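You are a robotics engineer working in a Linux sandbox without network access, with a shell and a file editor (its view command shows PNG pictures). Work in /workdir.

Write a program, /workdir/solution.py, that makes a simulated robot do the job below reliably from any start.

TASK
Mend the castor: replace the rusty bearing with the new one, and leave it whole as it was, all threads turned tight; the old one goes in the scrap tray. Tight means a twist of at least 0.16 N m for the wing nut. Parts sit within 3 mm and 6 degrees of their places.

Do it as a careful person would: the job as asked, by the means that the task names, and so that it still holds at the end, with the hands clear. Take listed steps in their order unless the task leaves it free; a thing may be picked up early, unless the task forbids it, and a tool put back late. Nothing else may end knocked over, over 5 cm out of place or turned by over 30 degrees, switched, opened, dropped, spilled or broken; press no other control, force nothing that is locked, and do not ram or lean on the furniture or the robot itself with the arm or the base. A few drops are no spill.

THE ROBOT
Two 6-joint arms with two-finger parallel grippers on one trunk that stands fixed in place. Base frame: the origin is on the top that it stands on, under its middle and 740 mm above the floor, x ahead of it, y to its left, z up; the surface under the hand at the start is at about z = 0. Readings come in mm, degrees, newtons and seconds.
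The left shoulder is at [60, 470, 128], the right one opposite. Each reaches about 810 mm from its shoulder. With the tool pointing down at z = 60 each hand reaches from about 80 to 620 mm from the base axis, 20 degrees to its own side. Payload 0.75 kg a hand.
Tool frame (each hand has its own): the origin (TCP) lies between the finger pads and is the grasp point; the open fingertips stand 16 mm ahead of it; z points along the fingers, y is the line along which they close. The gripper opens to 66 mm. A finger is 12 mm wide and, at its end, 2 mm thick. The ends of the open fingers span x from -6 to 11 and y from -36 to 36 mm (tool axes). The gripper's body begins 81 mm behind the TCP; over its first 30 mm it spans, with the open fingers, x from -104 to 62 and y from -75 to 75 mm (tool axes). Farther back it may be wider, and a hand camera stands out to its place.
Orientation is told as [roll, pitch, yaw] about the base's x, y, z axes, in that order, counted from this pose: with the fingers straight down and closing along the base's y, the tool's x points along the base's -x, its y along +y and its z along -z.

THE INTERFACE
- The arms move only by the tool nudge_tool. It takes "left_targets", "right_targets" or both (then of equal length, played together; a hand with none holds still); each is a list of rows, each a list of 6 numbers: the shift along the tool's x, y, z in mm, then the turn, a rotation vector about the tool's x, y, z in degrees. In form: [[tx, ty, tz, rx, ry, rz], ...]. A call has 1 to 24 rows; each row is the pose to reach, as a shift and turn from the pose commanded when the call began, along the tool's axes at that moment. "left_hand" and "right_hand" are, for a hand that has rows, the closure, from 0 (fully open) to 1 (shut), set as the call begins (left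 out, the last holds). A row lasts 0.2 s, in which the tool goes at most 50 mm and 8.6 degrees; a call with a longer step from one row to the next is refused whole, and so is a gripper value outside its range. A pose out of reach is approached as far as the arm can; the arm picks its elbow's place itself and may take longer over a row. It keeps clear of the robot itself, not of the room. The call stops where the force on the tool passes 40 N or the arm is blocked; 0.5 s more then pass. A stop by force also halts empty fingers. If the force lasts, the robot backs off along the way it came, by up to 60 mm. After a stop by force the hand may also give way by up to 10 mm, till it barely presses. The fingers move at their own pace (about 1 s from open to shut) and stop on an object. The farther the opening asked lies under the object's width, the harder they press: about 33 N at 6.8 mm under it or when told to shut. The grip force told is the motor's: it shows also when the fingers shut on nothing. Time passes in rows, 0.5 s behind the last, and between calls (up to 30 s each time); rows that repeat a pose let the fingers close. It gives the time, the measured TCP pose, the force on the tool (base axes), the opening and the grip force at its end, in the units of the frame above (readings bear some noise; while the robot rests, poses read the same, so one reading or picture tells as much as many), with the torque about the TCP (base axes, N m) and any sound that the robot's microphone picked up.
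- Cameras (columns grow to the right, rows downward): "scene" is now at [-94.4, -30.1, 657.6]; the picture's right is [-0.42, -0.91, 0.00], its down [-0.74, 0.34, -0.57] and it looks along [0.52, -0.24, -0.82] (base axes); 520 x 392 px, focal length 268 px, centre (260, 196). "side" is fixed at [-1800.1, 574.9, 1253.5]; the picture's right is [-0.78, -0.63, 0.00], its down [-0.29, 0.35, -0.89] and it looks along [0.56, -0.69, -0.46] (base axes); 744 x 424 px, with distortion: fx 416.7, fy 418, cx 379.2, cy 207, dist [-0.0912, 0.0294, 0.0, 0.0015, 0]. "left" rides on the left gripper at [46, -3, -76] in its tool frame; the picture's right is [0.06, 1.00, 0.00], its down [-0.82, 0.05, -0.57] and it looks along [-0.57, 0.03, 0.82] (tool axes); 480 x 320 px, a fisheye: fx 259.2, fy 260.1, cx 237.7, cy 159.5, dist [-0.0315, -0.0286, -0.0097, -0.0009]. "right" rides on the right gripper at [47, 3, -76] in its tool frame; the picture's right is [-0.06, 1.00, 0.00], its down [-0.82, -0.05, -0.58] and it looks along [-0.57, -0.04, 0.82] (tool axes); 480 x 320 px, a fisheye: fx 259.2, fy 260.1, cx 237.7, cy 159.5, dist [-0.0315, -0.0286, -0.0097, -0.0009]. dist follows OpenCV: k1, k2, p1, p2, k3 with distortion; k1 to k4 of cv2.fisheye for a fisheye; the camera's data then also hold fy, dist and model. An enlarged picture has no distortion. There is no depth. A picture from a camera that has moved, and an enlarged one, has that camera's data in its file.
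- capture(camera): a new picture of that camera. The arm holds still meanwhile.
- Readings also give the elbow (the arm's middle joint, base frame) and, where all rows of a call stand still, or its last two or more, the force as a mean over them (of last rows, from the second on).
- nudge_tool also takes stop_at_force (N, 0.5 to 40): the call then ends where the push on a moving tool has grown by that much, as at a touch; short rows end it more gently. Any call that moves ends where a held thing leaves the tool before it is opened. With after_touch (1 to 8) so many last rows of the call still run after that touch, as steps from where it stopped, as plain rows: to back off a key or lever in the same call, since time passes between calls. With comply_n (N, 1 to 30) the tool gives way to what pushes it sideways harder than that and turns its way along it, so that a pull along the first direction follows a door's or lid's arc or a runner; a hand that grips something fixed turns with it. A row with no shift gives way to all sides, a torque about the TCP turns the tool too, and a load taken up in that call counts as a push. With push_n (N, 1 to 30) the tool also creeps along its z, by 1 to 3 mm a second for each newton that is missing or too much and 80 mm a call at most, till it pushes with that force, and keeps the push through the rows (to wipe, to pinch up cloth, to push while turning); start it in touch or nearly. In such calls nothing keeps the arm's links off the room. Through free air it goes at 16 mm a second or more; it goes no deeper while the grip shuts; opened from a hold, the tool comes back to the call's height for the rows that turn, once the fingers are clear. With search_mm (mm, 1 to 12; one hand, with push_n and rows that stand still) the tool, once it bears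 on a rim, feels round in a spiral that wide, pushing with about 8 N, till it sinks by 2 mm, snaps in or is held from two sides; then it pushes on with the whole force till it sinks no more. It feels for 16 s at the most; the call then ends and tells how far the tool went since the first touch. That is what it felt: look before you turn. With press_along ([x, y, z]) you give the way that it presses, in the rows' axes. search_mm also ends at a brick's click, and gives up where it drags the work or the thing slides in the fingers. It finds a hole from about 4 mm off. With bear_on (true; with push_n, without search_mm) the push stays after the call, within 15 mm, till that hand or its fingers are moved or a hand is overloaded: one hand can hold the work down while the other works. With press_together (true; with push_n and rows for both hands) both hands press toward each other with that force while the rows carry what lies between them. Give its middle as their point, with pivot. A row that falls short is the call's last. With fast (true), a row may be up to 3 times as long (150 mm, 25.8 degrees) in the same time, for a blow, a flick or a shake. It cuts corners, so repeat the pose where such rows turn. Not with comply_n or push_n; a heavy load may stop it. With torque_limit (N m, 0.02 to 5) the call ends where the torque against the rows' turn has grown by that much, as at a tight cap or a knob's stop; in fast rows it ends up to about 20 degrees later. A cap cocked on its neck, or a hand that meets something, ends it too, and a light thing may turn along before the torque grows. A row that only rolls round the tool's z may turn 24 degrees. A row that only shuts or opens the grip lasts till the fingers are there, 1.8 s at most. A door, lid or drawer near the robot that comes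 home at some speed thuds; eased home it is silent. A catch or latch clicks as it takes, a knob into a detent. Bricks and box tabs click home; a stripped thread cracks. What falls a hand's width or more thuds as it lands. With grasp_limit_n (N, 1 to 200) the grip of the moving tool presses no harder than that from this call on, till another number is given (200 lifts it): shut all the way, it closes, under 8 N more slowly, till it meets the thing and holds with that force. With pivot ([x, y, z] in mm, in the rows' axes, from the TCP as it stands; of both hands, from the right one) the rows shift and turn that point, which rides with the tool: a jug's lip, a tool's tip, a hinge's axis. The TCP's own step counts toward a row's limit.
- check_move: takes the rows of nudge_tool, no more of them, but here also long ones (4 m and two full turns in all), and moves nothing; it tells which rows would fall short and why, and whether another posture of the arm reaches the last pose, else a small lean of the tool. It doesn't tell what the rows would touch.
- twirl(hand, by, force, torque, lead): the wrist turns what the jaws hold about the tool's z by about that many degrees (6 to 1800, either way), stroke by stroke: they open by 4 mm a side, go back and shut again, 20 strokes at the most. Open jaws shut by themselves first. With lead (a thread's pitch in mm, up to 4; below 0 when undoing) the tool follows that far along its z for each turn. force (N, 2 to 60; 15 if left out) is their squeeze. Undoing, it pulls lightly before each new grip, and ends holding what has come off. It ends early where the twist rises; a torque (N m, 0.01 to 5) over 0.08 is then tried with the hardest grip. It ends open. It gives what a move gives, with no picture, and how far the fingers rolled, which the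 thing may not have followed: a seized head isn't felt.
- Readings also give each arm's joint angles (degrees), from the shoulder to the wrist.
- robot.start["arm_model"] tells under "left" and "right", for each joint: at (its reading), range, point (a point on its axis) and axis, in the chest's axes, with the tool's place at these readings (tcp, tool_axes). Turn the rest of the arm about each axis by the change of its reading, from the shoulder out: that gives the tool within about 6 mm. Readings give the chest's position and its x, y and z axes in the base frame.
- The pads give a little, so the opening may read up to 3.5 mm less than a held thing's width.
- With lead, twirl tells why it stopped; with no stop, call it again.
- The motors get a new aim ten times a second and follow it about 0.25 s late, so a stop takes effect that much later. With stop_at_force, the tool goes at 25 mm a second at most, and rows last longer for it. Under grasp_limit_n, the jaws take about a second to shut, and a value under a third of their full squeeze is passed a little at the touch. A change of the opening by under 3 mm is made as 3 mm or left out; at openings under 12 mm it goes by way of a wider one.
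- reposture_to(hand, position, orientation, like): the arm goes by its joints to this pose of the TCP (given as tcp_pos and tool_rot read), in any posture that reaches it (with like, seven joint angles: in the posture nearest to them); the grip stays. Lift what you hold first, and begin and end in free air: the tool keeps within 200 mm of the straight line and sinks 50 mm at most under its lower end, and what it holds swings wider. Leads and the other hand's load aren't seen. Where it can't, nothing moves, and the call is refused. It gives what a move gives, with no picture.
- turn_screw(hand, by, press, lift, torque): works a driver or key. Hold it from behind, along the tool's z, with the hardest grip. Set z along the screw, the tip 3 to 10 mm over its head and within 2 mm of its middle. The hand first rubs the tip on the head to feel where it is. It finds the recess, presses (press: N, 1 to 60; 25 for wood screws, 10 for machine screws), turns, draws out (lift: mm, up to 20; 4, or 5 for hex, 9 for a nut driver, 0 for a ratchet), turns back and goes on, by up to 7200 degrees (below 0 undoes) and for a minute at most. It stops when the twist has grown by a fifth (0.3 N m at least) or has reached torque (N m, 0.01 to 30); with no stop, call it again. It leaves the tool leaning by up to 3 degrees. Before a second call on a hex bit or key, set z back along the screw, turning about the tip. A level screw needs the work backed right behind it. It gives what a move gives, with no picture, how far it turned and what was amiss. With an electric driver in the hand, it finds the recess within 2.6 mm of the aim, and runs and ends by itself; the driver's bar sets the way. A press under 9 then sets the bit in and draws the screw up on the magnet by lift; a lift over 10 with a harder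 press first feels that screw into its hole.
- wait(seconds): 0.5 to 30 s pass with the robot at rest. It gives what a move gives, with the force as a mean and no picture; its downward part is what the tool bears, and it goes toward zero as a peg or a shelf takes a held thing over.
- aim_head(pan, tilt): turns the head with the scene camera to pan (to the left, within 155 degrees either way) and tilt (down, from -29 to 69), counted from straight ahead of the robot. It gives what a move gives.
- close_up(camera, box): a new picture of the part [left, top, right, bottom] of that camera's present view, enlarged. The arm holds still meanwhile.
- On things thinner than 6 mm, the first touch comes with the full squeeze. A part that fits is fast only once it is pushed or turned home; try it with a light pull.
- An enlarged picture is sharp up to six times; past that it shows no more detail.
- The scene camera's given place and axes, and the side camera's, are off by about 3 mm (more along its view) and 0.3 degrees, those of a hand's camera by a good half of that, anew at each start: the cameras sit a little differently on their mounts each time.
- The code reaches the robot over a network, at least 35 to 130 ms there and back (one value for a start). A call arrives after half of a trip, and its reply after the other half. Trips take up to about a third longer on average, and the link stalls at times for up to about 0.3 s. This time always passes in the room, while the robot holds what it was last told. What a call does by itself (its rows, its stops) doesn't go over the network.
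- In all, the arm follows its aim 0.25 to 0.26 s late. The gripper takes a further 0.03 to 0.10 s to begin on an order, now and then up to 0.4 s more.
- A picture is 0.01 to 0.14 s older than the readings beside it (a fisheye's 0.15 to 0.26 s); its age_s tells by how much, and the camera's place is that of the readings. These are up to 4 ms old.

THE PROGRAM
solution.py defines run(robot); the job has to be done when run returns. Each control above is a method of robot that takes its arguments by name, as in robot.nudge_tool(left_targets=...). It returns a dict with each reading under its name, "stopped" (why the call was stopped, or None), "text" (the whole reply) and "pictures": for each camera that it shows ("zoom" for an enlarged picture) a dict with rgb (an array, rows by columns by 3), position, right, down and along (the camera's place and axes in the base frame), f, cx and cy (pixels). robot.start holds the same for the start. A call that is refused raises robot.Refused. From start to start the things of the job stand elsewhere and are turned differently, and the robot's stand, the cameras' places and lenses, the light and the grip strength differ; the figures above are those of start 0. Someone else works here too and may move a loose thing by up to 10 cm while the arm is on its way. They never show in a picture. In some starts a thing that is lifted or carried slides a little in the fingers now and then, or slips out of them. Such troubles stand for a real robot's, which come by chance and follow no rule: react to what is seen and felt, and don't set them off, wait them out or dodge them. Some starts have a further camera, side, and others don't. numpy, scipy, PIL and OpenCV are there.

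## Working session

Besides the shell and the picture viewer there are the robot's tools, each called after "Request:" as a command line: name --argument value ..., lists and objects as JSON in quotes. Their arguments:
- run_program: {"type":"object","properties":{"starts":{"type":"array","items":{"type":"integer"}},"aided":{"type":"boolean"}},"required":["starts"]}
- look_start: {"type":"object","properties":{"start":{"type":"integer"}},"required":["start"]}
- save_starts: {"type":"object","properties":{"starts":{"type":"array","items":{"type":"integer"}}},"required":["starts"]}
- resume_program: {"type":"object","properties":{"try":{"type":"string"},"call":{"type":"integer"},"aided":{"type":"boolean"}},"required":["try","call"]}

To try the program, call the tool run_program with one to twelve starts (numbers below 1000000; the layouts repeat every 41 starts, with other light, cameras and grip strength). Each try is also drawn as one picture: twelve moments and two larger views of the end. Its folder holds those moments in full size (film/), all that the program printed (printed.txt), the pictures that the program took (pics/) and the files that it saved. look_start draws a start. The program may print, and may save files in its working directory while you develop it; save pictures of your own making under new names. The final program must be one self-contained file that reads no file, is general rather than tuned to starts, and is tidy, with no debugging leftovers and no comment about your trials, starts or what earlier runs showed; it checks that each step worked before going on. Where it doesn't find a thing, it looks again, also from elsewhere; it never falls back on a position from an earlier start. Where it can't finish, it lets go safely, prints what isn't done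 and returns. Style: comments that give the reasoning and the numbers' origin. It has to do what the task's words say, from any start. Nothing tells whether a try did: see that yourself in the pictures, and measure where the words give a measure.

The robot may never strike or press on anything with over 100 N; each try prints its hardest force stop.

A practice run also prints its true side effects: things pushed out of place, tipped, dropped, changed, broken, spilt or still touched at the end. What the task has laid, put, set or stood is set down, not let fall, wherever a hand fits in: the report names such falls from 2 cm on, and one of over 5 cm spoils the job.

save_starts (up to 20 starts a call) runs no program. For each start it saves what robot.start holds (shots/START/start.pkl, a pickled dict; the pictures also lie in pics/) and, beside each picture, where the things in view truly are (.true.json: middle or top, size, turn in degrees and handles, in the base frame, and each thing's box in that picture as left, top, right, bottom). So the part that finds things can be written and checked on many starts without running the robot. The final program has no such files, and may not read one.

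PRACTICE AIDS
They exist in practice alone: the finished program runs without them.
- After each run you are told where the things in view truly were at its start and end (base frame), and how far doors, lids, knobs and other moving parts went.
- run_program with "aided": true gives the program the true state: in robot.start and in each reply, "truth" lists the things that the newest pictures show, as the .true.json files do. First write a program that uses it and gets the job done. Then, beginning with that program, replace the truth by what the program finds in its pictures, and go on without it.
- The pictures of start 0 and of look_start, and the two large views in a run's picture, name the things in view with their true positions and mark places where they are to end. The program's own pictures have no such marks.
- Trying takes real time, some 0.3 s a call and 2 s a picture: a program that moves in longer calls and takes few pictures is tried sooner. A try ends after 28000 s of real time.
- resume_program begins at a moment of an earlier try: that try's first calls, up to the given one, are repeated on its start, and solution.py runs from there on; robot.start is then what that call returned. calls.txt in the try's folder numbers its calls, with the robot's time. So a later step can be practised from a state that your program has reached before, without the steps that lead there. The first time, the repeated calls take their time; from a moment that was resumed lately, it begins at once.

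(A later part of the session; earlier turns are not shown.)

```bash
cd /workdir; ls; ls src dev; wc -l src/*.py dev/*.py; cat src/a_core.py
```

```text
dev
mont.py
pics
runs
shots
solution.py
src
start0
t1.py
dev:
arm.py
base.py
col.py
dv.py
e1.py
e10.py
e11.py
e12.py
e13.py
e14.py
e2.py
e3.py
e4.py
e5.py
e6.py
e7.py
e8.py
e9.py
ex.py
hooks.py
kin.py
mk.sh
mod.py
refine.py
show.py
v1.py
v2.py
v3.py
v4.py
v5.py
v6.py
variant.txt
vis.py

src:
a_core.py
b_parts.py
c_arm.py
   294 src/a_core.py
    53 src/b_parts.py
   214 src/c_arm.py
    79 dev/arm.py
    47 dev/base.py
    22 dev/col.py
    19 dev/dv.py
    22 dev/e1.py
    16 dev/e10.py
    52 dev/e11.py
    69 dev/e12.py
    71 dev/e13.py
    96 dev/e14.py
    19 dev/e2.py
    17 dev/e3.py
    13 dev/e4.py
    18 dev/e5.py
    16 dev/e6.py
    13 dev/e7.py
    27 dev/e8.py
    16 dev/e9.py
    85 dev/ex.py
    34 dev/hooks.py
    21 dev/kin.py
    17 dev/mod.py
    69 dev/refine.py
    14 dev/show.py
    21 dev/v1.py
    20 dev/v2.py
    28 dev/v3.py
    35 dev/v4.py
    19 dev/v5.py
    14 dev/v6.py
   146 dev/vis.py
  1716 total
import cv2
import numpy as np
from scipy import ndimage
from scipy.spatial.transform import Rotation

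UP = np.array([0.0, 0.0, 1.0])
FLAT = np.array([1.0, 1.0, 0.0])
LEVEL = np.eye(3)
DOWN = np.diag([-1.0, 1.0, -1.0])  # the tool's axes at roll = pitch = yaw = 0
norm = np.linalg.norm


def unit(v):
    return np.asarray(v, float) / np.maximum(norm(v, axis=-1, keepdims=True), 1e-12)


def rot(x=0.0, y=0.0, z=0.0):
    """The matrix of a rotation vector in degrees."""
    return Rotation.from_rotvec([x, y, z], degrees=True).as_matrix()


def rotvec(R):
    return Rotation.from_matrix(R).as_rotvec(degrees=True)


def bearing_of(v):
    """The compass angle of a vector about the vertical, in degrees."""
    return np.degrees(np.arctan2(v[1], v[0]))


def toward(angle):
    return rot(z=angle)[:, 0]


def wrap(angle, period=360.0):
    return (angle + period / 2) % period - period / 2


def tilt_of(axis):
    return np.degrees(np.arccos(np.clip(axis[2], -1, 1)))


def righting(axis):
    """The shortest rotation that makes a unit vector vertical."""
    return rot(*unit(np.cross(axis, UP)) * tilt_of(axis))


def tool_axes(heading, lean, spin=0.0):
    """Fingers down, their tips leaning toward `heading`; with no spin they close square to it."""
    return rot(z=heading) @ rot(y=-lean) @ DOWN @ rot(z=spin)


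# ---------------------------------------------------------------------------------------------
# Pictures, and shapes fitted to their edges
# ---------------------------------------------------------------------------------------------

class View:
    """A picture with its camera, pinhole or fisheye."""

    def __init__(self, picture):
        self.rgb = np.asarray(picture["rgb"])
        self.size = np.array(self.rgb.shape[1::-1])
        self.p = np.array(picture["position"], float)
        u, _, vt = np.linalg.svd(np.array([picture[k] for k in ("right", "down", "along")]).T)
        self.R = u @ vt
        self.f = np.array([picture["f"], picture.get("fy", picture["f"])], float)
        self.c = np.array([picture["cx"], picture["cy"]]) - 0.5  # array indices are pixel centres
        self.dist = picture["dist"] if picture.get("model") == "fisheye" else None
        self.blockers = []  # functions that tell which points are hidden from this camera
        self.gradients = {}

    def stretch(self, angle):
        return 1 + sum(k * angle ** (2 * i + 2) for i, k in enumerate(self.dist))

    def project(self, points):
        q = (np.asarray(points, float) - self.p) @ self.R
        if self.dist is None:
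            return q[..., :2] / np.maximum(q[..., 2:], 1e-3) * self.f + self.c
        # The fisheye's polynomial holds to 1.2 rad, which lies beyond the picture's corners.
        angle = np.minimum(np.arctan2(norm(q[..., :2], axis=-1, keepdims=True), q[..., 2:]), 1.2)
        return unit(q[..., :2]) * angle * self.stretch(angle) * self.f + self.c

    def ray(self, pixels):
        m = (np.asarray(pixels, float) - self.c) / self.f
        radius = norm(m, axis=-1, keepdims=True)
        angle = np.arctan(radius)
        if self.dist is not None:
            for _ in range(12):
                angle = np.minimum(radius / self.stretch(angle), 1.2)
        return np.concatenate([unit(m) * np.sin(angle), np.cos(angle)], -1) @ self.R.T

    def on_plane(self, pixels, z):
        ray = self.ray(pixels)
        return self.p + ray * (z - self.p[2]) / np.minimum(ray[..., 2:], -1e-3)

    def shows(self, points, margin=3):
        pixels = self.project(points)
        seen = ((pixels > margin) & (pixels < self.size - 1 - margin)).all(-1)
        for hides in self.blockers:
            seen &= ~hides(points)
        return seen

    def edge_strength(self, pixels, normals, offsets, blur):
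        """For each edge point, how much of an edge along it there is at each offset across it."""
        if blur not in self.gradients:
            # The root evens out the contrast between dark and bright parts.
            image = np.sqrt(self.rgb.astype(np.float32) / 255 + 0.02)
            image = cv2.GaussianBlur(image, (0, 0), blur)
            self.gradients[blur] = [cv2.Sobel(image, -1, dx, 1 - dx, ksize=1) * blur / 2
                                    for dx in (1, 0)]
        nx, ny = normals[:, None, :1], normals[:, None, 1:]
        across = pixels[:, None] + normals[:, None] * np.asarray(offsets)[:, None]
        along = np.concatenate([ny, -nx], -1) * 1.5 * blur
        gx, gy = (sum(sample(g, across + k * along) for k in (-1, 0, 1)) / 3
                  for g in self.gradients[blur])
        return np.maximum(norm(gx * nx + gy * ny, axis=2) - 1.5 * norm(gx * ny - gy * nx, axis=2), 0)


def sample(image, pixels):
    pixels = np.asarray(pixels, np.float32)
    return cv2.remap(image, pixels[..., 0], pixels[..., 1], cv2.INTER_LINEAR)


class Turned:
    """A solid of revolution about z; its outline runs anticlockwise in (radius, height)."""
    CELL = 0.2  # mm, of the raster that tells inside from outside
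    STEP = 1.6  # mm between edge points

    def __init__(self, outline, weight=1.0):
        self.outline, self.weight = np.array(outline, float), weight
        self.floor = self.outline[:, 1].min() - 1
        corners = (self.outline - [0, self.floor]) / self.CELL
        corners[corners[:, 0] == 0, 0] = -10
        raster = np.zeros(corners.max(0)[::-1].astype(int) + 5, np.uint8)
        cv2.fillPoly(raster, [np.round(corners * 16).astype(np.int32)], 1, shift=4)
        # Shrunk by a cell, so that a solid doesn't hide its own visible edges.
        self.raster = cv2.erode(raster, np.ones((3, 3), np.uint8)).astype(bool)

    def section(self, radius, height):
        rows, columns = self.raster.shape
        return self.raster[np.clip(np.round((height - self.floor) / self.CELL), 0, rows - 1).astype(int),
                           np.minimum(np.round(radius / self.CELL), columns - 1).astype(int)]

    def holds(self, points):
        return self.section(np.hypot(points[..., 0], points[..., 1]), points[..., 2])

    def edges(self, eye):
        """Points, tangents and weights of the contours and sharp rims that face the eye."""
        sides = np.roll(self.outline, -1, 0) - self.outline
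        normals = unit(sides[:, ::-1] * [1, -1])
        eye_radius, eye_angle = max(np.hypot(*eye[:2]), 1e-6), np.arctan2(eye[1], eye[0])
        for i, (r, z) in enumerate(self.outline):
            if r > 0:
                t = np.linspace(0, 2 * np.pi, int(2 * np.pi * r / self.STEP), endpoint=False)
                before, after = (n[0] * (eye_radius * np.cos(t) - r) + n[1] * (eye[2] - z) > 0
                                 for n in (normals[i - 1], normals[i]))
                contour = (before != after) & (sides[i - 1] @ normals[i] > 0)
                keep = contour | (before & after & (normals[i - 1] @ normals[i] < 0.8))
                t = t[keep] + eye_angle
                # A rim between two visible faces is fainter and less sure than a contour.
                yield (np.c_[r * np.cos(t), r * np.sin(t), np.full(len(t), z)],
                       np.c_[-np.sin(t), np.cos(t), 0 * t], np.where(contour[keep], 1, 0.5))
            count = int(norm(sides[i]) / self.STEP + 0.5)
            if normals[i, 0] > 1e-3 and count:
                cosine = (r - normals[i, 1] * (eye[2] - z) / normals[i, 0]) / eye_radius
                line = self.outline[i] + np.outer((np.arange(count) + 0.5) / count, sides[i])
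                for sign in (1, -1) if abs(cosine) < 1 else ():
                    plane = np.array([toward(np.degrees(eye_angle + sign * np.arccos(cosine))), UP])
                    yield line @ plane, np.tile(unit(sides[i]) @ plane, (count, 1)), np.ones(count)


class Wings(Turned):
    """Two flat wings along x with that outline and thickness."""

    def __init__(self, outline, thickness):
        super().__init__(outline)
        self.half = thickness / 2

    def holds(self, points):
        return self.section(abs(points[..., 0]), points[..., 2]) & (abs(points[..., 1]) < self.half - 0.2)

    def edges(self, eye):
        for start, side in zip(self.outline, np.diff(self.outline, axis=0)):
            count = int(norm(side) / self.STEP + 1)
            line = start + np.outer((np.arange(count) + 0.5) / count, side)
            for plane in (np.array([[1.0, 0, 0], UP]), np.array([[-1.0, 0, 0], UP])):
                for y in (-self.half, self.half):
                    yield (line @ plane + [0, y, 0], np.tile(unit(side) @ plane, (count, 1)),
                           np.full(count, 0.7))


class Shape:
    """Solids on one axis, each with the height at which it stands."""
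    STRIDES = np.r_[np.arange(0.5, 10, 0.5), np.arange(10, 120, 1.2)]  # mm along a line of sight

    def __init__(self, solids):
        self.solids = solids

    def hides(self, points, eye):
        sight = points[:, None] + unit(eye - points)[:, None] * self.STRIDES[:, None]
        return np.any([solid.holds(sight - z * UP).any(1) for solid, z in self.solids], 0)

    def edges(self, eye):
        pieces = [(points + z * UP, tangents, weights * solid.weight) for solid, z in self.solids
                  for points, tangents, weights in solid.edges(eye - z * UP)]
        points, tangents, weights = map(np.concatenate, zip(*pieces))
        seen = ~self.hides(points, eye)
        return points[seen], tangents[seen], weights[seen]


class Fit:
    """The pose (p, R) at which a shape's edges lie best on a picture's, near a first guess.

    `play` (mm) and `turn` (degrees, about `pivot`) tell how unsure that guess is along the
    base's axes. `quality` is the share of the visible edges that the picture bears out.
    """

    def __init__(self, view, shape, p, R, play, turn, pivot=(0, 0, 0)):
        self.view, self.shape, self.pivot = view, shape, np.array(pivot, float)
        self.p, self.R, self.moved, self.quality = np.array(p, float), R, np.zeros(6), 0.0
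        self.prior = np.r_[np.broadcast_to(play, 3), np.broadcast_to(turn, 3)] + 1e-4
        spread, random = np.diag(self.prior), np.random.default_rng(0)
        for blur in (2.0, 1.4):
            if not self.linearise():
                return
            self.search(spread, blur, random)
            # What is left to find afterwards: half the first guess's spread, or some 3 pixels.
            known = np.diag(4 / self.prior ** 2) + self.J.T @ self.J / len(self.J) / 9
            spread = np.linalg.cholesky(np.linalg.inv(known))
        for reach in (4.0, 3.0, 2.5, 2.5):
            if not self.linearise():
                return
            self.refine(reach)

    def linearise(self):
        """Project the edges; J tells how far each moves across itself per mm and degree."""
        view = self.view
        points, tangents, weights = self.shape.edges(self.R.T @ (view.p - self.p))
        points, tangents = points @ self.R.T + self.p, tangents @ self.R.T
        seen = view.shows(points)
        points, tangents, self.weights = points[seen], tangents[seen], weights[seen]
        self.pixels = view.project(points)
        self.normals = unit(view.project(points + 0.05 * tangents) - self.pixels)[:, ::-1] * [-1, 1]
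        shift = np.stack([((view.project(points + 0.05 * axis) - self.pixels) * self.normals).sum(1)
                          for axis in np.eye(3)], 1) / 0.05
        self.J = np.c_[shift, np.radians(np.cross(points - self.p - self.R @ self.pivot, shift))]
        return len(points) >= 20

    def step(self, change):
        pivot = self.p + self.R @ self.pivot
        self.R = rot(*change[3:]) @ self.R
        self.p = pivot + change[:3] - self.R @ self.pivot
        self.moved += change

    def search(self, spread, blur, random):
        """Try random poses in ever smaller clouds round the best ones."""
        reach = int(np.clip(3 * norm(self.J @ spread, axis=1).max() + 4, 6, 90))
        strength = self.view.edge_strength(self.pixels, self.normals,
                                           np.arange(-reach, reach + 0.1, 0.5), blur)
        strength /= strength + 0.015  # about the picture's grain: any clear edge counts alike
        strength -= 0.7 * ndimage.uniform_filter1d(strength, 41, axis=1, mode="nearest")  # clutter
        strength *= self.weights[:, None] / self.weights.sum()
        best = np.zeros((1, 6))
        for scale, count in ((1, 5000), (0.4, 2500), (0.2, 1500), (0.08, 1000)):
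            cloud = random.normal(size=(count, 6)) @ spread.T * scale
            tried = np.vstack([best, best[random.integers(len(best), size=count)] + cloud])
            cells = np.clip(np.round((tried @ self.J.T + reach) * 2), 0, 4 * reach).astype(int)
            score = strength[np.arange(len(strength)), cells].sum(1)
            score -= 0.004 * (((self.moved + tried) / self.prior) ** 2).sum(1)
            best = tried[np.argsort(-score)[:max(3, int(60 * scale))]]
        self.step(best[0])

    def refine(self, reach):
        """Pull each point to the nearest clear edge within `reach` pixels, by robust least squares."""
        offsets = np.arange(-reach - 0.5, reach + 0.6, 0.5)
        strength = self.view.edge_strength(self.pixels, self.normals, offsets, 1.0)
        middle = strength[:, 1:-1]
        appeal = middle / (middle + 0.02) * np.exp(-0.85 * (offsets[1:-1] / reach) ** 2)
        appeal *= (middle >= strength[:, :-2]) & (middle > strength[:, 2:])
        peak = appeal.argmax(1) + 1
        a, b, c = (strength[np.arange(len(peak)), peak + k] for k in (-1, 0, 1))
        clear = np.clip(b / 0.012 - 0.25, 0, 1) * (appeal.max(1) > 0)
        miss = np.where(clear > 0, offsets[peak] + 0.25 * (a - c) / np.minimum(a - 2 * b + c, -1e-9), 0)
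        change = np.zeros(6)
        for _ in range(5):
            # Neighbouring points err alike, so all together count as 60 at most.
            w = self.weights * clear * min(1, 60 / len(miss)) / (1 + ((miss - self.J @ change) / 0.9) ** 2) ** 2
            change = np.linalg.solve(self.J.T @ (self.J * w[:, None]) + np.diag(self.prior ** -2),
                                     self.J.T @ (w * miss) - self.moved / self.prior ** 2)
        self.step(change)
        self.borne_out = (clear > 0.3) & (abs(miss - self.J @ change) < 1.5)
        self.quality = self.weights @ self.borne_out / self.weights.sum()
```

```bash
cd /workdir; cat src/b_parts.py src/c_arm.py
```

```text
class Fingers:
    """The two fingers at some opening, in the tool frame, as the hand's camera shows them."""
    weight = 1.0

    def __init__(self, gap):
        self.half = gap / 2

    def holds(self, points):
        back, out = TIP[2] + 0.5 - points[..., 2], abs(points[..., 1]) - self.half
        return ((back > 0) & (back < 70) & (abs(points[..., 0] - TIP[0]) < 5.5 + 0.38 * back)
                & (out > 0.1 * back - 0.7) & (out < 2 + 0.42 * back))

    def edges(self, _eye):
        lines = (([-1.2, -0.2], [9.9, 0, 0]), ([-1.2, -0.2], [-11.3, 3.1, -30]), ([8.7, 1.3], [3.4, 8.5, -18]))
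        along = np.linspace(0.08, 0.92, 12)[:, None]
        points = np.vstack([[x, self.half + y, TIP[2]] + along * way for (x, y), way in lines])
        tangents = unit(np.repeat([way for _, way in lines], len(along), 0))
        mirror = [1, -1, 1]
        return np.vstack([points, points * mirror]), np.vstack([tangents, tangents * mirror]), np.ones(2 * len(points))


TIP = np.array([3.7, 0.0, 15.0])  # the middle between the fingertips, in the tool frame


def ring(inner, outer, height, weight=1.0):
    return Turned([(inner, 0), (outer, 0), (outer, height), (inner, height)], weight)


class Part:
    """A loose part. Heights count from its foot; `seat` is that foot's height on the castor."""

    def __init__(self, name, solids, seat, width, height, hold, colour):
        self.name, self.solids, self.seat, self.colour = name, solids, seat, colour
        self.width, self.height, self.hold = width, height, hold
        self.shape = Shape([(solid, 0) for solid in solids])


STEM_TOP = 212.0
CROWN = [(ring(0, 24, 9), 119), (Turned([(0, 0), (5.5, 0), (5.5, 84), (0, 84)]), 128)]
OLD = Part("rusty bearing", [ring(7, 26, 9)], 128, 52, 9, 2.5, "brown")
NEW = Part("new bearing", [ring(7, 26, 9)], 128, 52, 9, 2.5, "gold")
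RACE = Part("top race", [ring(7, 28, 8)], 137, 56, 8, 2.0, "steel")
COVER = Part("dust cover", [Turned([(7, 0), (29, 0), (29, 6), (28.7, 7.2), (27.5, 8), (14, 12), (7, 12)])],
             145, 58, 12, 2.0, "black")
SLEEVE = Part("steel sleeve", [ring(7, 11, 30)], 157, 22, 30, 14.0, "steel")
BUMPER = Part("red bumper", [Turned([(12.5, 0), (25.5, 0), (27.3, 0.5), (28.5, 1.8), (29, 3.5), (29, 18.5), (28.5, 20.2),
                                     (27.3, 21.5), (25.5, 22), (16, 22), (12.5, 20)])], 157, 58, 22, 8.0, "red")
WASHER = Part("thick washer", [ring(7, 18, 6)], 187, 36, 6, 1.0, "steel")
NUT = Part("wing nut", [Turned([(6.3, 0), (11.7, 0), (9.8, 14.5), (6.3, 14.5)]),
                        Wings([(11, 3), (20.5, 7.3), (22, 9), (25.3, 21.3), (23.3, 24), (17, 24), (10, 14.5)], 4.6)],
           193.5, 22, 24, 4.0, "steel")


class Link:
    """Calls the robot and remembers the newest value of every reading."""

    def __init__(self, robot):
        self.robot, self.state = robot, dict(robot.start)

    def __call__(self, control, **arguments):
        reply = getattr(self.robot, control)(**arguments)
        self.state.update(reply)
        return reply

    def picture(self, camera, box=None):
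        if box is None:
            return View(self("capture", camera=camera)["pictures"][camera])
        return View(self("close_up", camera=camera, box=[float(b) for b in box])["pictures"]["zoom"])


class Chain:
    """An arm's kinematics, from the model that the robot gives of itself."""
    JOINTS = [0, 1, 3, 4, 5, 6]  # the third of the seven readings belongs to no joint

    def __init__(self, model, chest, chest_axes):
        frame = np.array(chest_axes, float).T
        self.rest = np.array(model["at"], float)[self.JOINTS]
        self.range = np.array(model["range"], float)[self.JOINTS]
        self.points = np.array(model["point"], float)[self.JOINTS] @ frame.T + chest
        self.axes = unit(np.array(model["axis"], float)[self.JOINTS] @ frame.T)
        self.p = frame @ model["tcp"] + chest
        u, _, vt = np.linalg.svd(frame @ np.array(model["tool_axes"]).T)
        self.R = u @ vt
        self.shoulder, elbow, wrist = self.points[[1, 2, 4]]
        self.upper, self.fore, self.hand = norm(elbow - self.shoulder), norm(wrist - elbow), norm(self.p - wrist)

    def forward(self, q):
        """The TCP's place and axes, and their change per degree of each joint."""
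        R, t, points, axes = LEVEL, np.zeros(3), [], []
        turns = Rotation.from_rotvec(self.axes * (q - self.rest)[:, None], degrees=True).as_matrix()
        for turn, point, axis in zip(turns, self.points, self.axes):
            points.append(R @ point + t)
            axes.append(R @ axis)
            R, t = R @ turn, t + R @ (point - turn @ point)
        p, axes = R @ self.p + t, np.array(axes)
        return p, R @ self.R, np.vstack([np.radians(np.cross(axes, p - np.array(points))).T, axes.T])

    def inverse(self, p, R, q=None):
        if q is None:
            q = self.rest.copy()
            q[0] += self.axes[0, 2] * wrap(bearing_of(p - self.hand * R[:, 2] - self.shoulder))
            q[5] += rotvec(R @ self.forward(q)[1].T) @ self.forward(q)[2][3:, 5]
        for _ in range(30):
            at, axes, J = self.forward(q)
            step = np.linalg.solve(J.T @ J + 1e-4 * np.eye(6), J.T @ np.r_[p - at, rotvec(R @ axes.T)])
            q = q + step * min(1, 15 / max(abs(step).max(), 1e-9))
            if abs(step).max() < 0.01:
                break
        return q

    def slack(self, p, R):
        """How much farther the wrist could be from the shoulder, in mm."""
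        return self.upper + self.fore - norm(p - self.hand * R[:, 2] - self.shoulder)


class Arm:
    """Moves one arm. Its poses are true ones: the readings, corrected by what its camera saw."""
    # How far friction keeps each joint behind its aim, in degrees: measured on slow reversals.
    PLAY = np.array([0.25, 0.58, 0.30, 0.2, 0.08, 0.2])
    OPEN = 66.0
    NEAR = (120, 10, 360, 250)  # the part of the hand's picture that holds the fingers and the work

    def __init__(self, link, side):
        self.link, self.side, state = link, side, link.state
        self.chain = Chain(state["arm_model"][side], np.array(state["chest position"]), state["chest axes"])
        self.lag = np.zeros(6)
        self.shift, self.skew = np.zeros(3), LEVEL  # from the pose as read to the true one
        self.mount = None

    def reading(self, name):
        return np.array(self.link.state[f"{self.side}_{name}"], float)

    def read_pose(self):
        turn = Rotation.from_euler("xyz", self.reading("tool_rot"), degrees=True)
        return self.reading("tcp_pos"), turn.as_matrix() @ DOWN

    def pose(self):
        p, R = self.read_pose()
        return p + self.shift, self.skew @ R

    def gap(self):
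        return float(self.reading("finger_gap"))

    def joints(self):
        """The joint angles, which are read to 0.1 degree, refined by the finer reading of the pose."""
        q = self.reading("joint angles")[Chain.JOINTS]
        (p, R), (at, axes, J) = self.read_pose(), self.chain.forward(q)
        sure = 1 / np.repeat([0.15, 0.06], 3)
        A = J * sure[:, None]
        step = np.linalg.solve(A.T @ A + np.eye(6) / 0.04 ** 2, A.T @ (sure * np.r_[p - at, rotvec(R @ axes.T)]))
        return q + np.clip(step, -0.1, 0.1)

    def joints_for(self, p, R, near=None):
        return self.chain.inverse(p - self.shift, self.skew.T @ R, near)

    def heading(self, p):
        return bearing_of(p - self.chain.shoulder)

    def drive(self, path, rest=0, gap=None, wait=0, **options):
        """Play a list of joint angles, one a row, each led by the play of its joints."""
        path = [self.joints()] + list(path)
        p0, R0, _ = self.chain.forward(path[0] + self.lag)
        rows = [[0.0] * 6] * wait
        for i in range(1, len(path)):
            trend = path[min(i + 2, len(path) - 1)] - path[max(min(i - 1, len(path) - 4), 0)]
            self.lag = self.lag + (np.sign(trend) * self.PLAY - self.lag) * np.clip((abs(trend) - 0.03) / 0.05, 0, 1)
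            p, R, _ = self.chain.forward(path[i] + self.lag)
            rows.append(np.r_[R0.T @ (p - p0), rotvec(R0.T @ R)].tolist())
        reply = self.nudge(rows + rows[-1:] * rest, gap, **options)
        self.lag = np.clip(path[-1] + self.lag - self.joints(), -self.PLAY, self.PLAY)
        return reply

    def nudge(self, rows, gap=None, **options):
        if gap is not None:
            options[f"{self.side}_hand"] = float(np.clip(1 - gap / self.OPEN, 0, 1))
        return self.link("nudge_tool", **{f"{self.side}_targets": rows}, **options)

    def grip(self, gap, **options):
        return self.nudge([[0.0] * 6], gap, **options)

    @staticmethod
    def easing(distance, angle, speed):
        """Row by row, the share of a move that starts and ends softly (250 mm/s^2, 32 degrees/s)."""
        seconds = max(1.5 * distance / speed, 1.5 * angle / 32, np.sqrt(6 * distance / 250))
        count = max(int(np.ceil(seconds / 0.2)), 1)
        t = np.arange(1, count + 1) / count
        return t * t * (3 - 2 * t)

    def play(self, path, rest=0, **options):
        """Like drive, in as many calls as it takes."""
        for start in range(0, len(path), 20):
            reply = self.drive(path[start:start + 20], rest * (start + 20 >= len(path)), **options)
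            if reply["stopped"]:
                break
        return reply

    def swing(self, goal, **options):
        """Go to these joint angles, each joint at a steady share of its way."""
        q = self.joints()
        poses = [self.chain.forward(q + (goal - q) * t) for t in np.linspace(0, 1, 7)]
        distance = 6 * max(norm(a[0] - b[0]) for a, b in zip(poses, poses[1:]))
        angle = 6 * max(norm(rotvec(a[1].T @ b[1])) for a, b in zip(poses, poses[1:]))
        return self.play([q + (goal - q) * t for t in self.easing(distance, angle, 190)], **options)

    def line(self, p, R=None, speed=80, **options):
        """Go in a straight line."""
        (p0, R0), path = self.pose(), [self.joints()]
        at, axes, _ = self.chain.forward(path[0])
        turn = rotvec((R0 if R is None else R) @ R0.T)
        for t in self.easing(norm(p - p0), norm(turn), speed):
            path.append(self.chain.inverse(at + (p - p0) * t, rot(*turn * t) @ axes, path[-1]))
        return self.play(path[1:], **options)

    def trim(self, p, R, **options):
        """Make up a small miss, if possible without the shoulder's joints, which move in jerks."""
        q, (p0, R0) = self.joints(), self.pose()
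        J, miss = self.chain.forward(q)[2], np.r_[p - p0, rotvec(R @ R0.T)]
        sure = 1 / np.array([0.3, 0.3, 0.5, 0.8, 0.8, 0.8])  # mm and degrees that matter alike
        choices = []
        for free, price in (([2, 3, 4, 5], 0), ([0, 2, 3, 4, 5], 1), ([1, 2, 3, 4, 5], 5), (range(6), 6)):
            A, step = J[:, free] * sure[:, None], np.zeros(6)
            step[list(free)] = np.linalg.solve(A.T @ A + np.eye(len(free)), A.T @ (sure * miss))
            choices.append((norm(sure * (J @ step - miss)) ** 2 + price, step))
        step = min(choices, key=lambda choice: choice[0])[1]
        return self.drive([q + step * t for t in (0.3, 0.7, 1)], **options)

    def reach(self, p, R, within=1.0, tries=4, **options):
        """Go to a pose and make up for what the soft joints fall short."""
        for _ in range(tries):
            p0, R0 = self.pose()
            angle = norm(rotvec(R @ R0.T))
            if norm(p - p0) < within and angle < 2:
                break
            move = self.trim if norm(p - p0) < 10 and angle < 3 else self.line
            if move(p, R, **options)["stopped"]:
                return False
        return True

    def look(self, box=NEAR):
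        """A picture from the hand, with the camera's true place and the fingers marked as in the way."""
        view = self.link.picture(self.side, box)
        p, R = self.read_pose()
        view.p = p + self.shift + self.skew @ (view.p - p + R @ self.mount)
        view.R = self.skew @ view.R
        view.blockers.append(blocker(Shape([(Fingers(self.gap()), 0)]), *self.pose(), view))
        return view

    def calibrate(self):
        """Find how the camera really sits on the hand, from where it sees the fingertips."""
        view, (p, R) = self.link.picture(self.side, self.NEAR), self.read_pose()
        fit = Fit(view, Fingers(self.gap()), p, R, 2.5, 0)
        if fit.quality > 0.8:
            self.mount = R.T @ (p - fit.p)
        return fit.quality > 0.8

    def correct(self, fit, place):
        """What was fitted is known to stand upright at `place`: blame the difference on the readings."""
        p, back = self.pose()[0], righting(fit.R[:, 2])
        self.shift = self.shift + place + back @ (p - fit.p) - p
        self.skew = back @ self.skew


def blocker(shape, p, R, view):
    """A test for points that this shape hides from the view."""
    return lambda points: shape.hides((points - p) @ R, R.T @ (view.p - p))
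```

```bash
cd /workdir; cat dev/mk.sh dev/hooks.py dev/ex.py dev/e11.py
```

```text
#!/bin/sh
cd /workdir; cat src/*.py dev/hooks.py dev/$1 > solution.py

import pickle,time,traceback
np.set_printoptions(precision=1,suppress=True,linewidth=170)
LOG=[]; TRUTH={}; NCALL=[0]
_call=Link.__call__
def _c(s,control,**k):
    o=_call(s,control,**k); NCALL[0]+=1
    for t in o.get('truth',[]): TRUTH[t['name']]=t
    if o.get('stopped'): print('   [%d] stopped:'%NCALL[0],o['stopped'][:110])
    return o
Link.__call__=_c
_pic=Link.picture
def _p(s,camera,box=None):
    v=_pic(s,camera,box); v.n=NCALL[0]; v.fits=[]; v.camera=camera
    v.rec=dict(n=v.n,camera=camera,rgb=v.rgb,f=v.f,c=v.c,dist=v.dist,p0=v.p.copy(),R0=v.R.copy(),fits=[],tag='',truth={k:dict(t) for k,t in TRUTH.items()},st={a:b for a,b in s.state.items() if a not in('arm_model','text','pictures','truth')})
    LOG.append(v.rec); return v
Link.picture=_p
_fit=Fit.__init__
def _f(s,view,shape,p,R,play,turn,pivot=(0,0,0)):
    _fit(s,view,shape,p,R,play,turn,pivot)
    if hasattr(view,'rec'):
        view.rec.update(p=view.p.copy(),R=view.R.copy())
        view.rec['fits'].append(dict(p=s.p,R=s.R,p0=np.array(p,float),R0=R,quality=s.quality,moved=s.moved,pixels=getattr(s,'pixels',None),borne_out=getattr(s,'borne_out',None),by=sys._getframe(1).f_code.co_name))
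Fit.__init__=_f
import sys
def tag(t): LOG[-1]['tag']=t
def tr(part):
    t=TRUTH.get(part.name); return t and (t['centre'],t['yaw'],t['tilt'],t['foot_top_z'][0])
def save():
    for r in LOG:
        if isinstance(r['rgb'],np.ndarray) and r['rgb'].ndim==3: r['rgb']=cv2.imencode('.png',r['rgb'])[1]
    pickle.dump(LOG,open('log.pkl','wb'))
def variant():
    k=int(open('/workdir/dev/variant.txt').read()); open('/workdir/dev/variant.txt','w').write(str(k+1)); return k
def run(robot):
    try: go(robot)
    except Exception: traceback.print_exc(file=sys.stdout)
    save()
class X:
    def __init__(s,robot,ck=None):
        s.link=Link(robot); st=pickle.load(open('/workdir/shots/1/start.pkl','rb')); s.link.state={**st,**s.link.state}
        s.C=np.r_[350,70,0.]; s.a=Arm(s.link,'left'); s.hd=s.a.heading(s.C); s.u=toward(s.hd)
        s.stack=[OLD,RACE,COVER,SLEEVE,BUMPER,WASHER]; s.lying={}; s.inhand=None
        if ck:
            d=pickle.load(open(glob.glob('/workdir/runs/%s*/ck.pkl'%ck[0])[0],'rb'))[ck[1]]
            s.a.shift,s.a.skew,s.a.mount,s.a.lag=d['arm']; P={p.name:p for p in (OLD,NEW,RACE,COVER,SLEEVE,BUMPER,WASHER,NUT)}
            s.stack=[P[n] for n in d['stack']]; s.lying={P[n]:x for n,x in d['lying'].items()}; NCALL[0]=d['n']; s.site=d['site']; s.inhand=d.get('inhand')
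        s.ck={}
    def mark(s,name):
        a=s.a; s.ck[name]=dict(arm=(a.shift,a.skew,a.mount,a.lag),stack=[p.name for p in s.stack],lying={p.name:x for p,x in s.lying.items()},n=NCALL[0],site=s.site,inhand=s.inhand)
        pickle.dump(s.ck,open('ck.pkl','wb')); print('== mark',name,NCALL[0])
    def shape(s): return Shape(CROWN+[(x,p.seat) for p in s.stack for x in p.solids])
    def tip(s): p,R=s.a.pose(); return p+R@TIP
    def rep(s,t,o=None,ref=None):
        a=s.a; print(' ',t,'tip',s.tip()-(s.C if ref is None else ref),'F',a.reading('contact_force'),'gap',a.gap(),a.reading('gripper_force'))
    def sight(s,t,play=2.5,turn=1.,view=None):
        a=s.a; v=view or a.look(); tag(t)
        f=Fit(v,s.shape(),s.C,LEVEL,play,[turn,turn,0],[0,0,160]); a.correct(f,s.C); s.site=(a.shift,a.skew)
        LOG[-1]['err']=(a.joints(),a.shift,a.skew)
        print('  sight',t,'q %.2f'%f.quality,f.moved[:5],'shift',a.shift,rotvec(a.skew)); return v
    def held(s,part,v,t):
        p,R=s.a.pose(); hp,hR=s.inhand
        f=Fit(v,part.shape,p+R@hp,R@hR,2,[3,3,3*(part is NUT)],[0,0,part.hold+3]); s.inhand=(R.T@(f.p-p),R.T@f.R)
        print('  held',t,'q %.2f'%f.quality,f.moved,'tilt %.1f'%tilt_of(f.R[:,2]),'foot',f.p,tr(part))
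        v.blockers.append(blocker(part.shape,f.p,f.R,v)); return f
    def roll(s,angle,dz=0,**k):
        n=int(np.ceil(abs(angle)/22.5)); return s.a.nudge([[0,0,-dz*(i+1)/n,0,0,angle*(i+1)/n] for i in range(n)],**k)
    def gate(s,R=None,z=245):
        a=s.a; R=tool_axes(s.hd,15) if R is None else R
        if norm((s.tip()-s.C)[:2])>100:
            a.shift,a.skew=s.site; a.swing(a.joints_for(s.C+(z+15)*UP-90*s.u-R@TIP,R))
        a.line(s.C+z*UP-R@TIP,R,rest=2,speed=110); return R
    def park(s,part,xy):
        a=s.a; P=np.r_[xy,0.]; R=tool_axes(a.heading(P),15)@s.extra
        a.swing(a.joints_for(s.C+260*UP-100*s.u-R@TIP,tool_axes(s.hd,15)))
        hp,hR=s.inhand
        a.swing(a.joints_for(P+70*UP-R@hp,R),rest=1); v=a.look(); tag('over '+part.name); s.held(part,v,'over')
        a.line(P+14*UP-R@hp,R); s.rep('low',ref=P)
        o=a.nudge([[0.]*6]*10,push_n=3,press_along=(R.T@-UP).tolist()); s.rep('pressed',ref=P)
        v=a.look(); tag('down '+part.name); s.held(part,v,'down')
        a.grip(66); s.rep('open',ref=P); a.line(s.a.pose()[0]+50*UP-35*toward(a.heading(P)),rest=1)
        v=a.look(); tag('left '+part.name); print('   ',tr(part)); T=np.r_[TRUTH[part.name]['centre'][:2],0]
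        f=Fit(v,part.shape,P,rot(z=TRUTH[part.name]['yaw']),4,[2,2,0]); a.correct(f,T); LOG[-1]['err']=(a.joints(),a.shift,a.skew)
        print('  lying q %.2f'%f.quality,f.moved[:5],'shift',a.shift,rotvec(a.skew)); s.lying[part]=T
    def take_off(s,part):
        a=s.a; R=s.gate(); s.sight('gate '+part.name,4,1.5)
        G=s.C+(part.seat+part.hold)*UP-R@TIP; up=part.height-part.hold+6
        a.reach(G+up*UP,R,1.5,2,rest=1); s.sight('above '+part.name); a.reach(G+up*UP,R,1.2,3); s.rep('above')
        a.reach(G,R,1.,4); s.rep('at'); a.grip(0,grasp_limit_n=15); s.rep('grip')
        p,Rn=a.pose(); s.inhand=(Rn.T@(s.C+part.seat*UP-p),Rn.T); s.stack.remove(part)
        v=a.look(); tag('gripped '+part.name); s.held(part,v,'gripped')
        a.line(p+(238-part.seat)*UP,speed=50,rest=1); s.rep('lifted')
        v=a.look(); tag('lifted '+part.name); s.held(part,v,'lifted'); s.sight('lifted '+part.name,view=v)
import glob
def pick(s,part,hd=None):
    a=s.a; P=s.lying[part]; hd=a.heading(P) if hd is None else hd; R=tool_axes(hd,15 if part is not NUT else 0); u=toward(hd); tip=TIP*([1,1,1] if part is not NUT else [0,1,1])
    if norm((s.tip()-s.C)[:2])<60: a.swing(a.joints_for(s.C+260*UP-100*s.u-tool_axes(s.hd,15)@TIP,tool_axes(s.hd,15)))
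    a.swing(a.joints_for(P+60*UP-35*u-R@tip,R),rest=2); v=a.look(); tag('find '+part.name)
    f=Fit(v,part.shape,P,rot(z=hd),5,[2,2,5*(part is NUT)]); a.correct(f,P); print('  lying q %.2f'%f.quality,f.moved[:5],'shift',a.shift,rotvec(a.skew))
    G=P+max(part.hold,2.)*UP-R@tip; up=part.height-part.hold+8
    a.reach(G+up*UP,R,1.5,2,rest=1); v=a.look(); tag('near '+part.name)
    f=Fit(v,part.shape,P,rot(z=hd),2,[1,1,5*(part is NUT)]); a.correct(f,P); print('  lying q %.2f'%f.quality,f.moved[:5],'shift',a.shift,rotvec(a.skew)); LOG[-1]['err']=(a.joints(),a.shift,a.skew)
    a.reach(G+up*UP,R,1.5,2); a.reach(G,R,1.,3); s.rep('at',ref=P); a.grip(0,grasp_limit_n=25); s.rep('grip',ref=P)
    p,Rn=a.pose(); s.inhand=(Rn.T@(P-p),Rn.T@rot(z=hd)); a.line(p+60*UP); del s.lying[part]
def put_on(s,part):
    a=s.a; R=tool_axes(s.hd,15) if part is not NUT else tool_axes(s.hd,0); s.gate(R,245+part.hold-(10 if part is NUT else 0)); C=s.C
    v=a.look(); tag('gate on '+part.name); s.held(part,v,'gate'); s.sight('gate on '+part.name,3,1.,view=v)
    hp,hR=s.inhand; R=righting(R@hR[:,2])@R
    for k in range(2):
        a.reach(C+218*UP-R@hp,R,.6,4,rest=1)
        v=a.look(); tag('poised '+part.name); f=s.held(part,v,'poised'); s.sight('poised '+part.name,1.5,.5,view=v); hp,hR=s.inhand
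        p,Rn=a.pose(); off=p+Rn@hp-C; print('  off',off)
        if norm(off[:2])<.7: break
    else: a.reach(C+218*UP-R@hp,R,.6,4)
    p,Rn=a.pose(); a.line(C+max(part.seat+2,198)*UP-R@hp,R,speed=20); s.rep('entered'); v=a.look(); tag('entered '+part.name); s.held(part,v,'entered')
    if part is NUT: return
    a.line(C+(part.seat+2)*UP-R@hp,R,speed=40); s.rep('down')
    a.nudge([[0.]*6]*8,push_n=3,press_along=(R.T@-UP).tolist()); s.rep('pressed'); v=a.look(); tag('seated '+part.name); s.held(part,v,'seated')
    a.grip(66); s.stack.append(part); a.line(C+245*UP-R@TIP,R,speed=100,rest=1); s.sight('done '+part.name); print('   ',tr(part))
def run(robot):
    try: go(robot)
    except Exception: traceback.print_exc(file=sys.stdout)
    save()
def go(robot):
    link=Link(robot)
    for t in robot.start['truth']: TRUTH[t['name']]=t
    C=np.r_[TRUTH['wing nut']['centre'][:2],0]; a=Arm(link,'left' if C[1]>0 else 'right'); hd=a.heading(C); u=toward(hd)
    print('cal',a.calibrate(),a.mount)
    stack=[OLD,RACE,COVER,SLEEVE,BUMPER,WASHER]
    def shape(extra=[]): return Shape(CROWN+[(s,p.seat) for p in stack for s in p.solids]+extra)
    def sight(t,play=2.5,turn=1.,view=None):
        v=view or a.look(); tag(t)
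        f=Fit(v,shape(),C,LEVEL,play,[turn,turn,0],[0,0,160]); a.correct(f,C)
        print('  sight',t,'q %.2f'%f.quality,f.moved[:5],'shift',a.shift,rotvec(a.skew),'tip',a.pose()[0]+a.pose()[1]@TIP-C); return v
    def rep(t,o=None):
        print(' ',t,'t %.0f'%link.state['clock'],'tip',a.pose()[0]+a.pose()[1]@TIP-C,'F',a.reading('contact_force'),'Tz',a.reading('ft_torque')[2],'gap',a.gap(),a.reading('gripper_force'),'j7',a.joints()[5].round(0))
    R=tool_axes(hd,15)
    a.swing(a.joints_for(C+[0,0,290]-120*u,R)); a.swing(a.joints_for(C+[0,0,235]-60*u,R),rest=2)
    v=a.look(); rgb=v.rgb.astype(float); m=(rgb[...,0]>1.8*rgb[...,1])&(rgb[...,0]>1.7*rgb[...,2])&(rgb[...,2]>.7*rgb[...,1])
    lab,n=ndimage.label(m); k=np.argmax(np.bincount(lab.ravel())[1:])+1; c=ndimage.center_of_mass(lab==k)[::-1]
    B=C+[0,0,168.]; p=v.p+v.ray(c)*norm(B-v.p)-[0,0,168]
    f=Fit(v,shape(),p,LEVEL,4,[3,3,0],[0,0,168]); f=Fit(v,shape(),f.p,f.R,2,[2,2,0],[0,0,168]); a.correct(f,C); print('first',f.quality,a.shift,rotvec(a.skew))
    def nut(t,z,yaw):
        v=a.look(); tag(t)
        v.blockers.append(blocker(NUT.shape,C+z*UP,rot(z=yaw),v)); f=Fit(v,shape(),C,LEVEL,2,[1,1,0],[0,0,160]); v.blockers.pop()
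        back=righting(f.R[:,2]); g=Fit(v,NUT.shape,f.p+f.R[:,2]*z,back.T@rot(z=yaw),[.4,.4,1.5],[0,0,8]); a.correct(f,C)
        z,yaw=(g.p-f.p)@f.R[:,2],bearing_of((back@g.R)[:,0]); print('  nut',t,'q %.2f %.2f z %.1f yaw %.0f'%(f.quality,g.quality,z,yaw),tr(NUT),f.moved[:5]); return z,yaw
    lean=0
    while a.chain.slack(C+[0,0,240],tool_axes(hd,lean))<8: lean+=1
    print('lean',lean)
    def spin_of(yaw): return wrap(hd-yaw,180)
    def roll(angle,dz=0,**k):
        n=int(np.ceil(abs(angle)/22.5)); w=k.pop('wait',0)
        return a.nudge([[0.]*6]*w+[[0,0,-dz*(i+1)/n,0,0,angle*(i+1)/n] for i in range(n)],**k)
    z,yaw=193.5,90
    a.reach(C+[0,0,250],tool_axes(hd,max(lean,8),spin_of(yaw)),3,2,rest=1); z,yaw=nut('above',z,yaw)
    for k in range(16):
        s=spin_of(yaw); 
        if k and s<45: s+=180
        s0=-rotvec(tool_axes(hd,lean).T@a.pose()[1])[2]*-1
        if abs(s-s0)>3: roll(s-s0)
        a.reach(C+(z+NUT.hold+15)*UP,tool_axes(hd,lean,s),1.5,3,rest=1)
        if k==0: z,yaw=nut('at',z,yaw); a.reach(C+(z+NUT.hold+15)*UP,tool_axes(hd,lean,s),1.2,3)
        last=z>203.3
        end=0 if last else -90
        a.grip(0,grasp_limit_n=20); roll(end-s,(s-end)/360*1.75*(not last)); rep('rolled')
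        if last: break
        a.grip(66); roll(90-end); yaw+=s-end-(35 if k==0 else 0); z,yaw=nut('n%d'%k,z+.8,yaw)
    p,R=a.pose(); a.line(p+[0,0,20],speed=30); rep('lifted'); print(NCALL)
    a.look(); tag('nut lifted'); print(tr(NUT))
    pickle.dump((a.shift,a.skew,a.mount,a.lag),open('arm.pkl','wb'))
```

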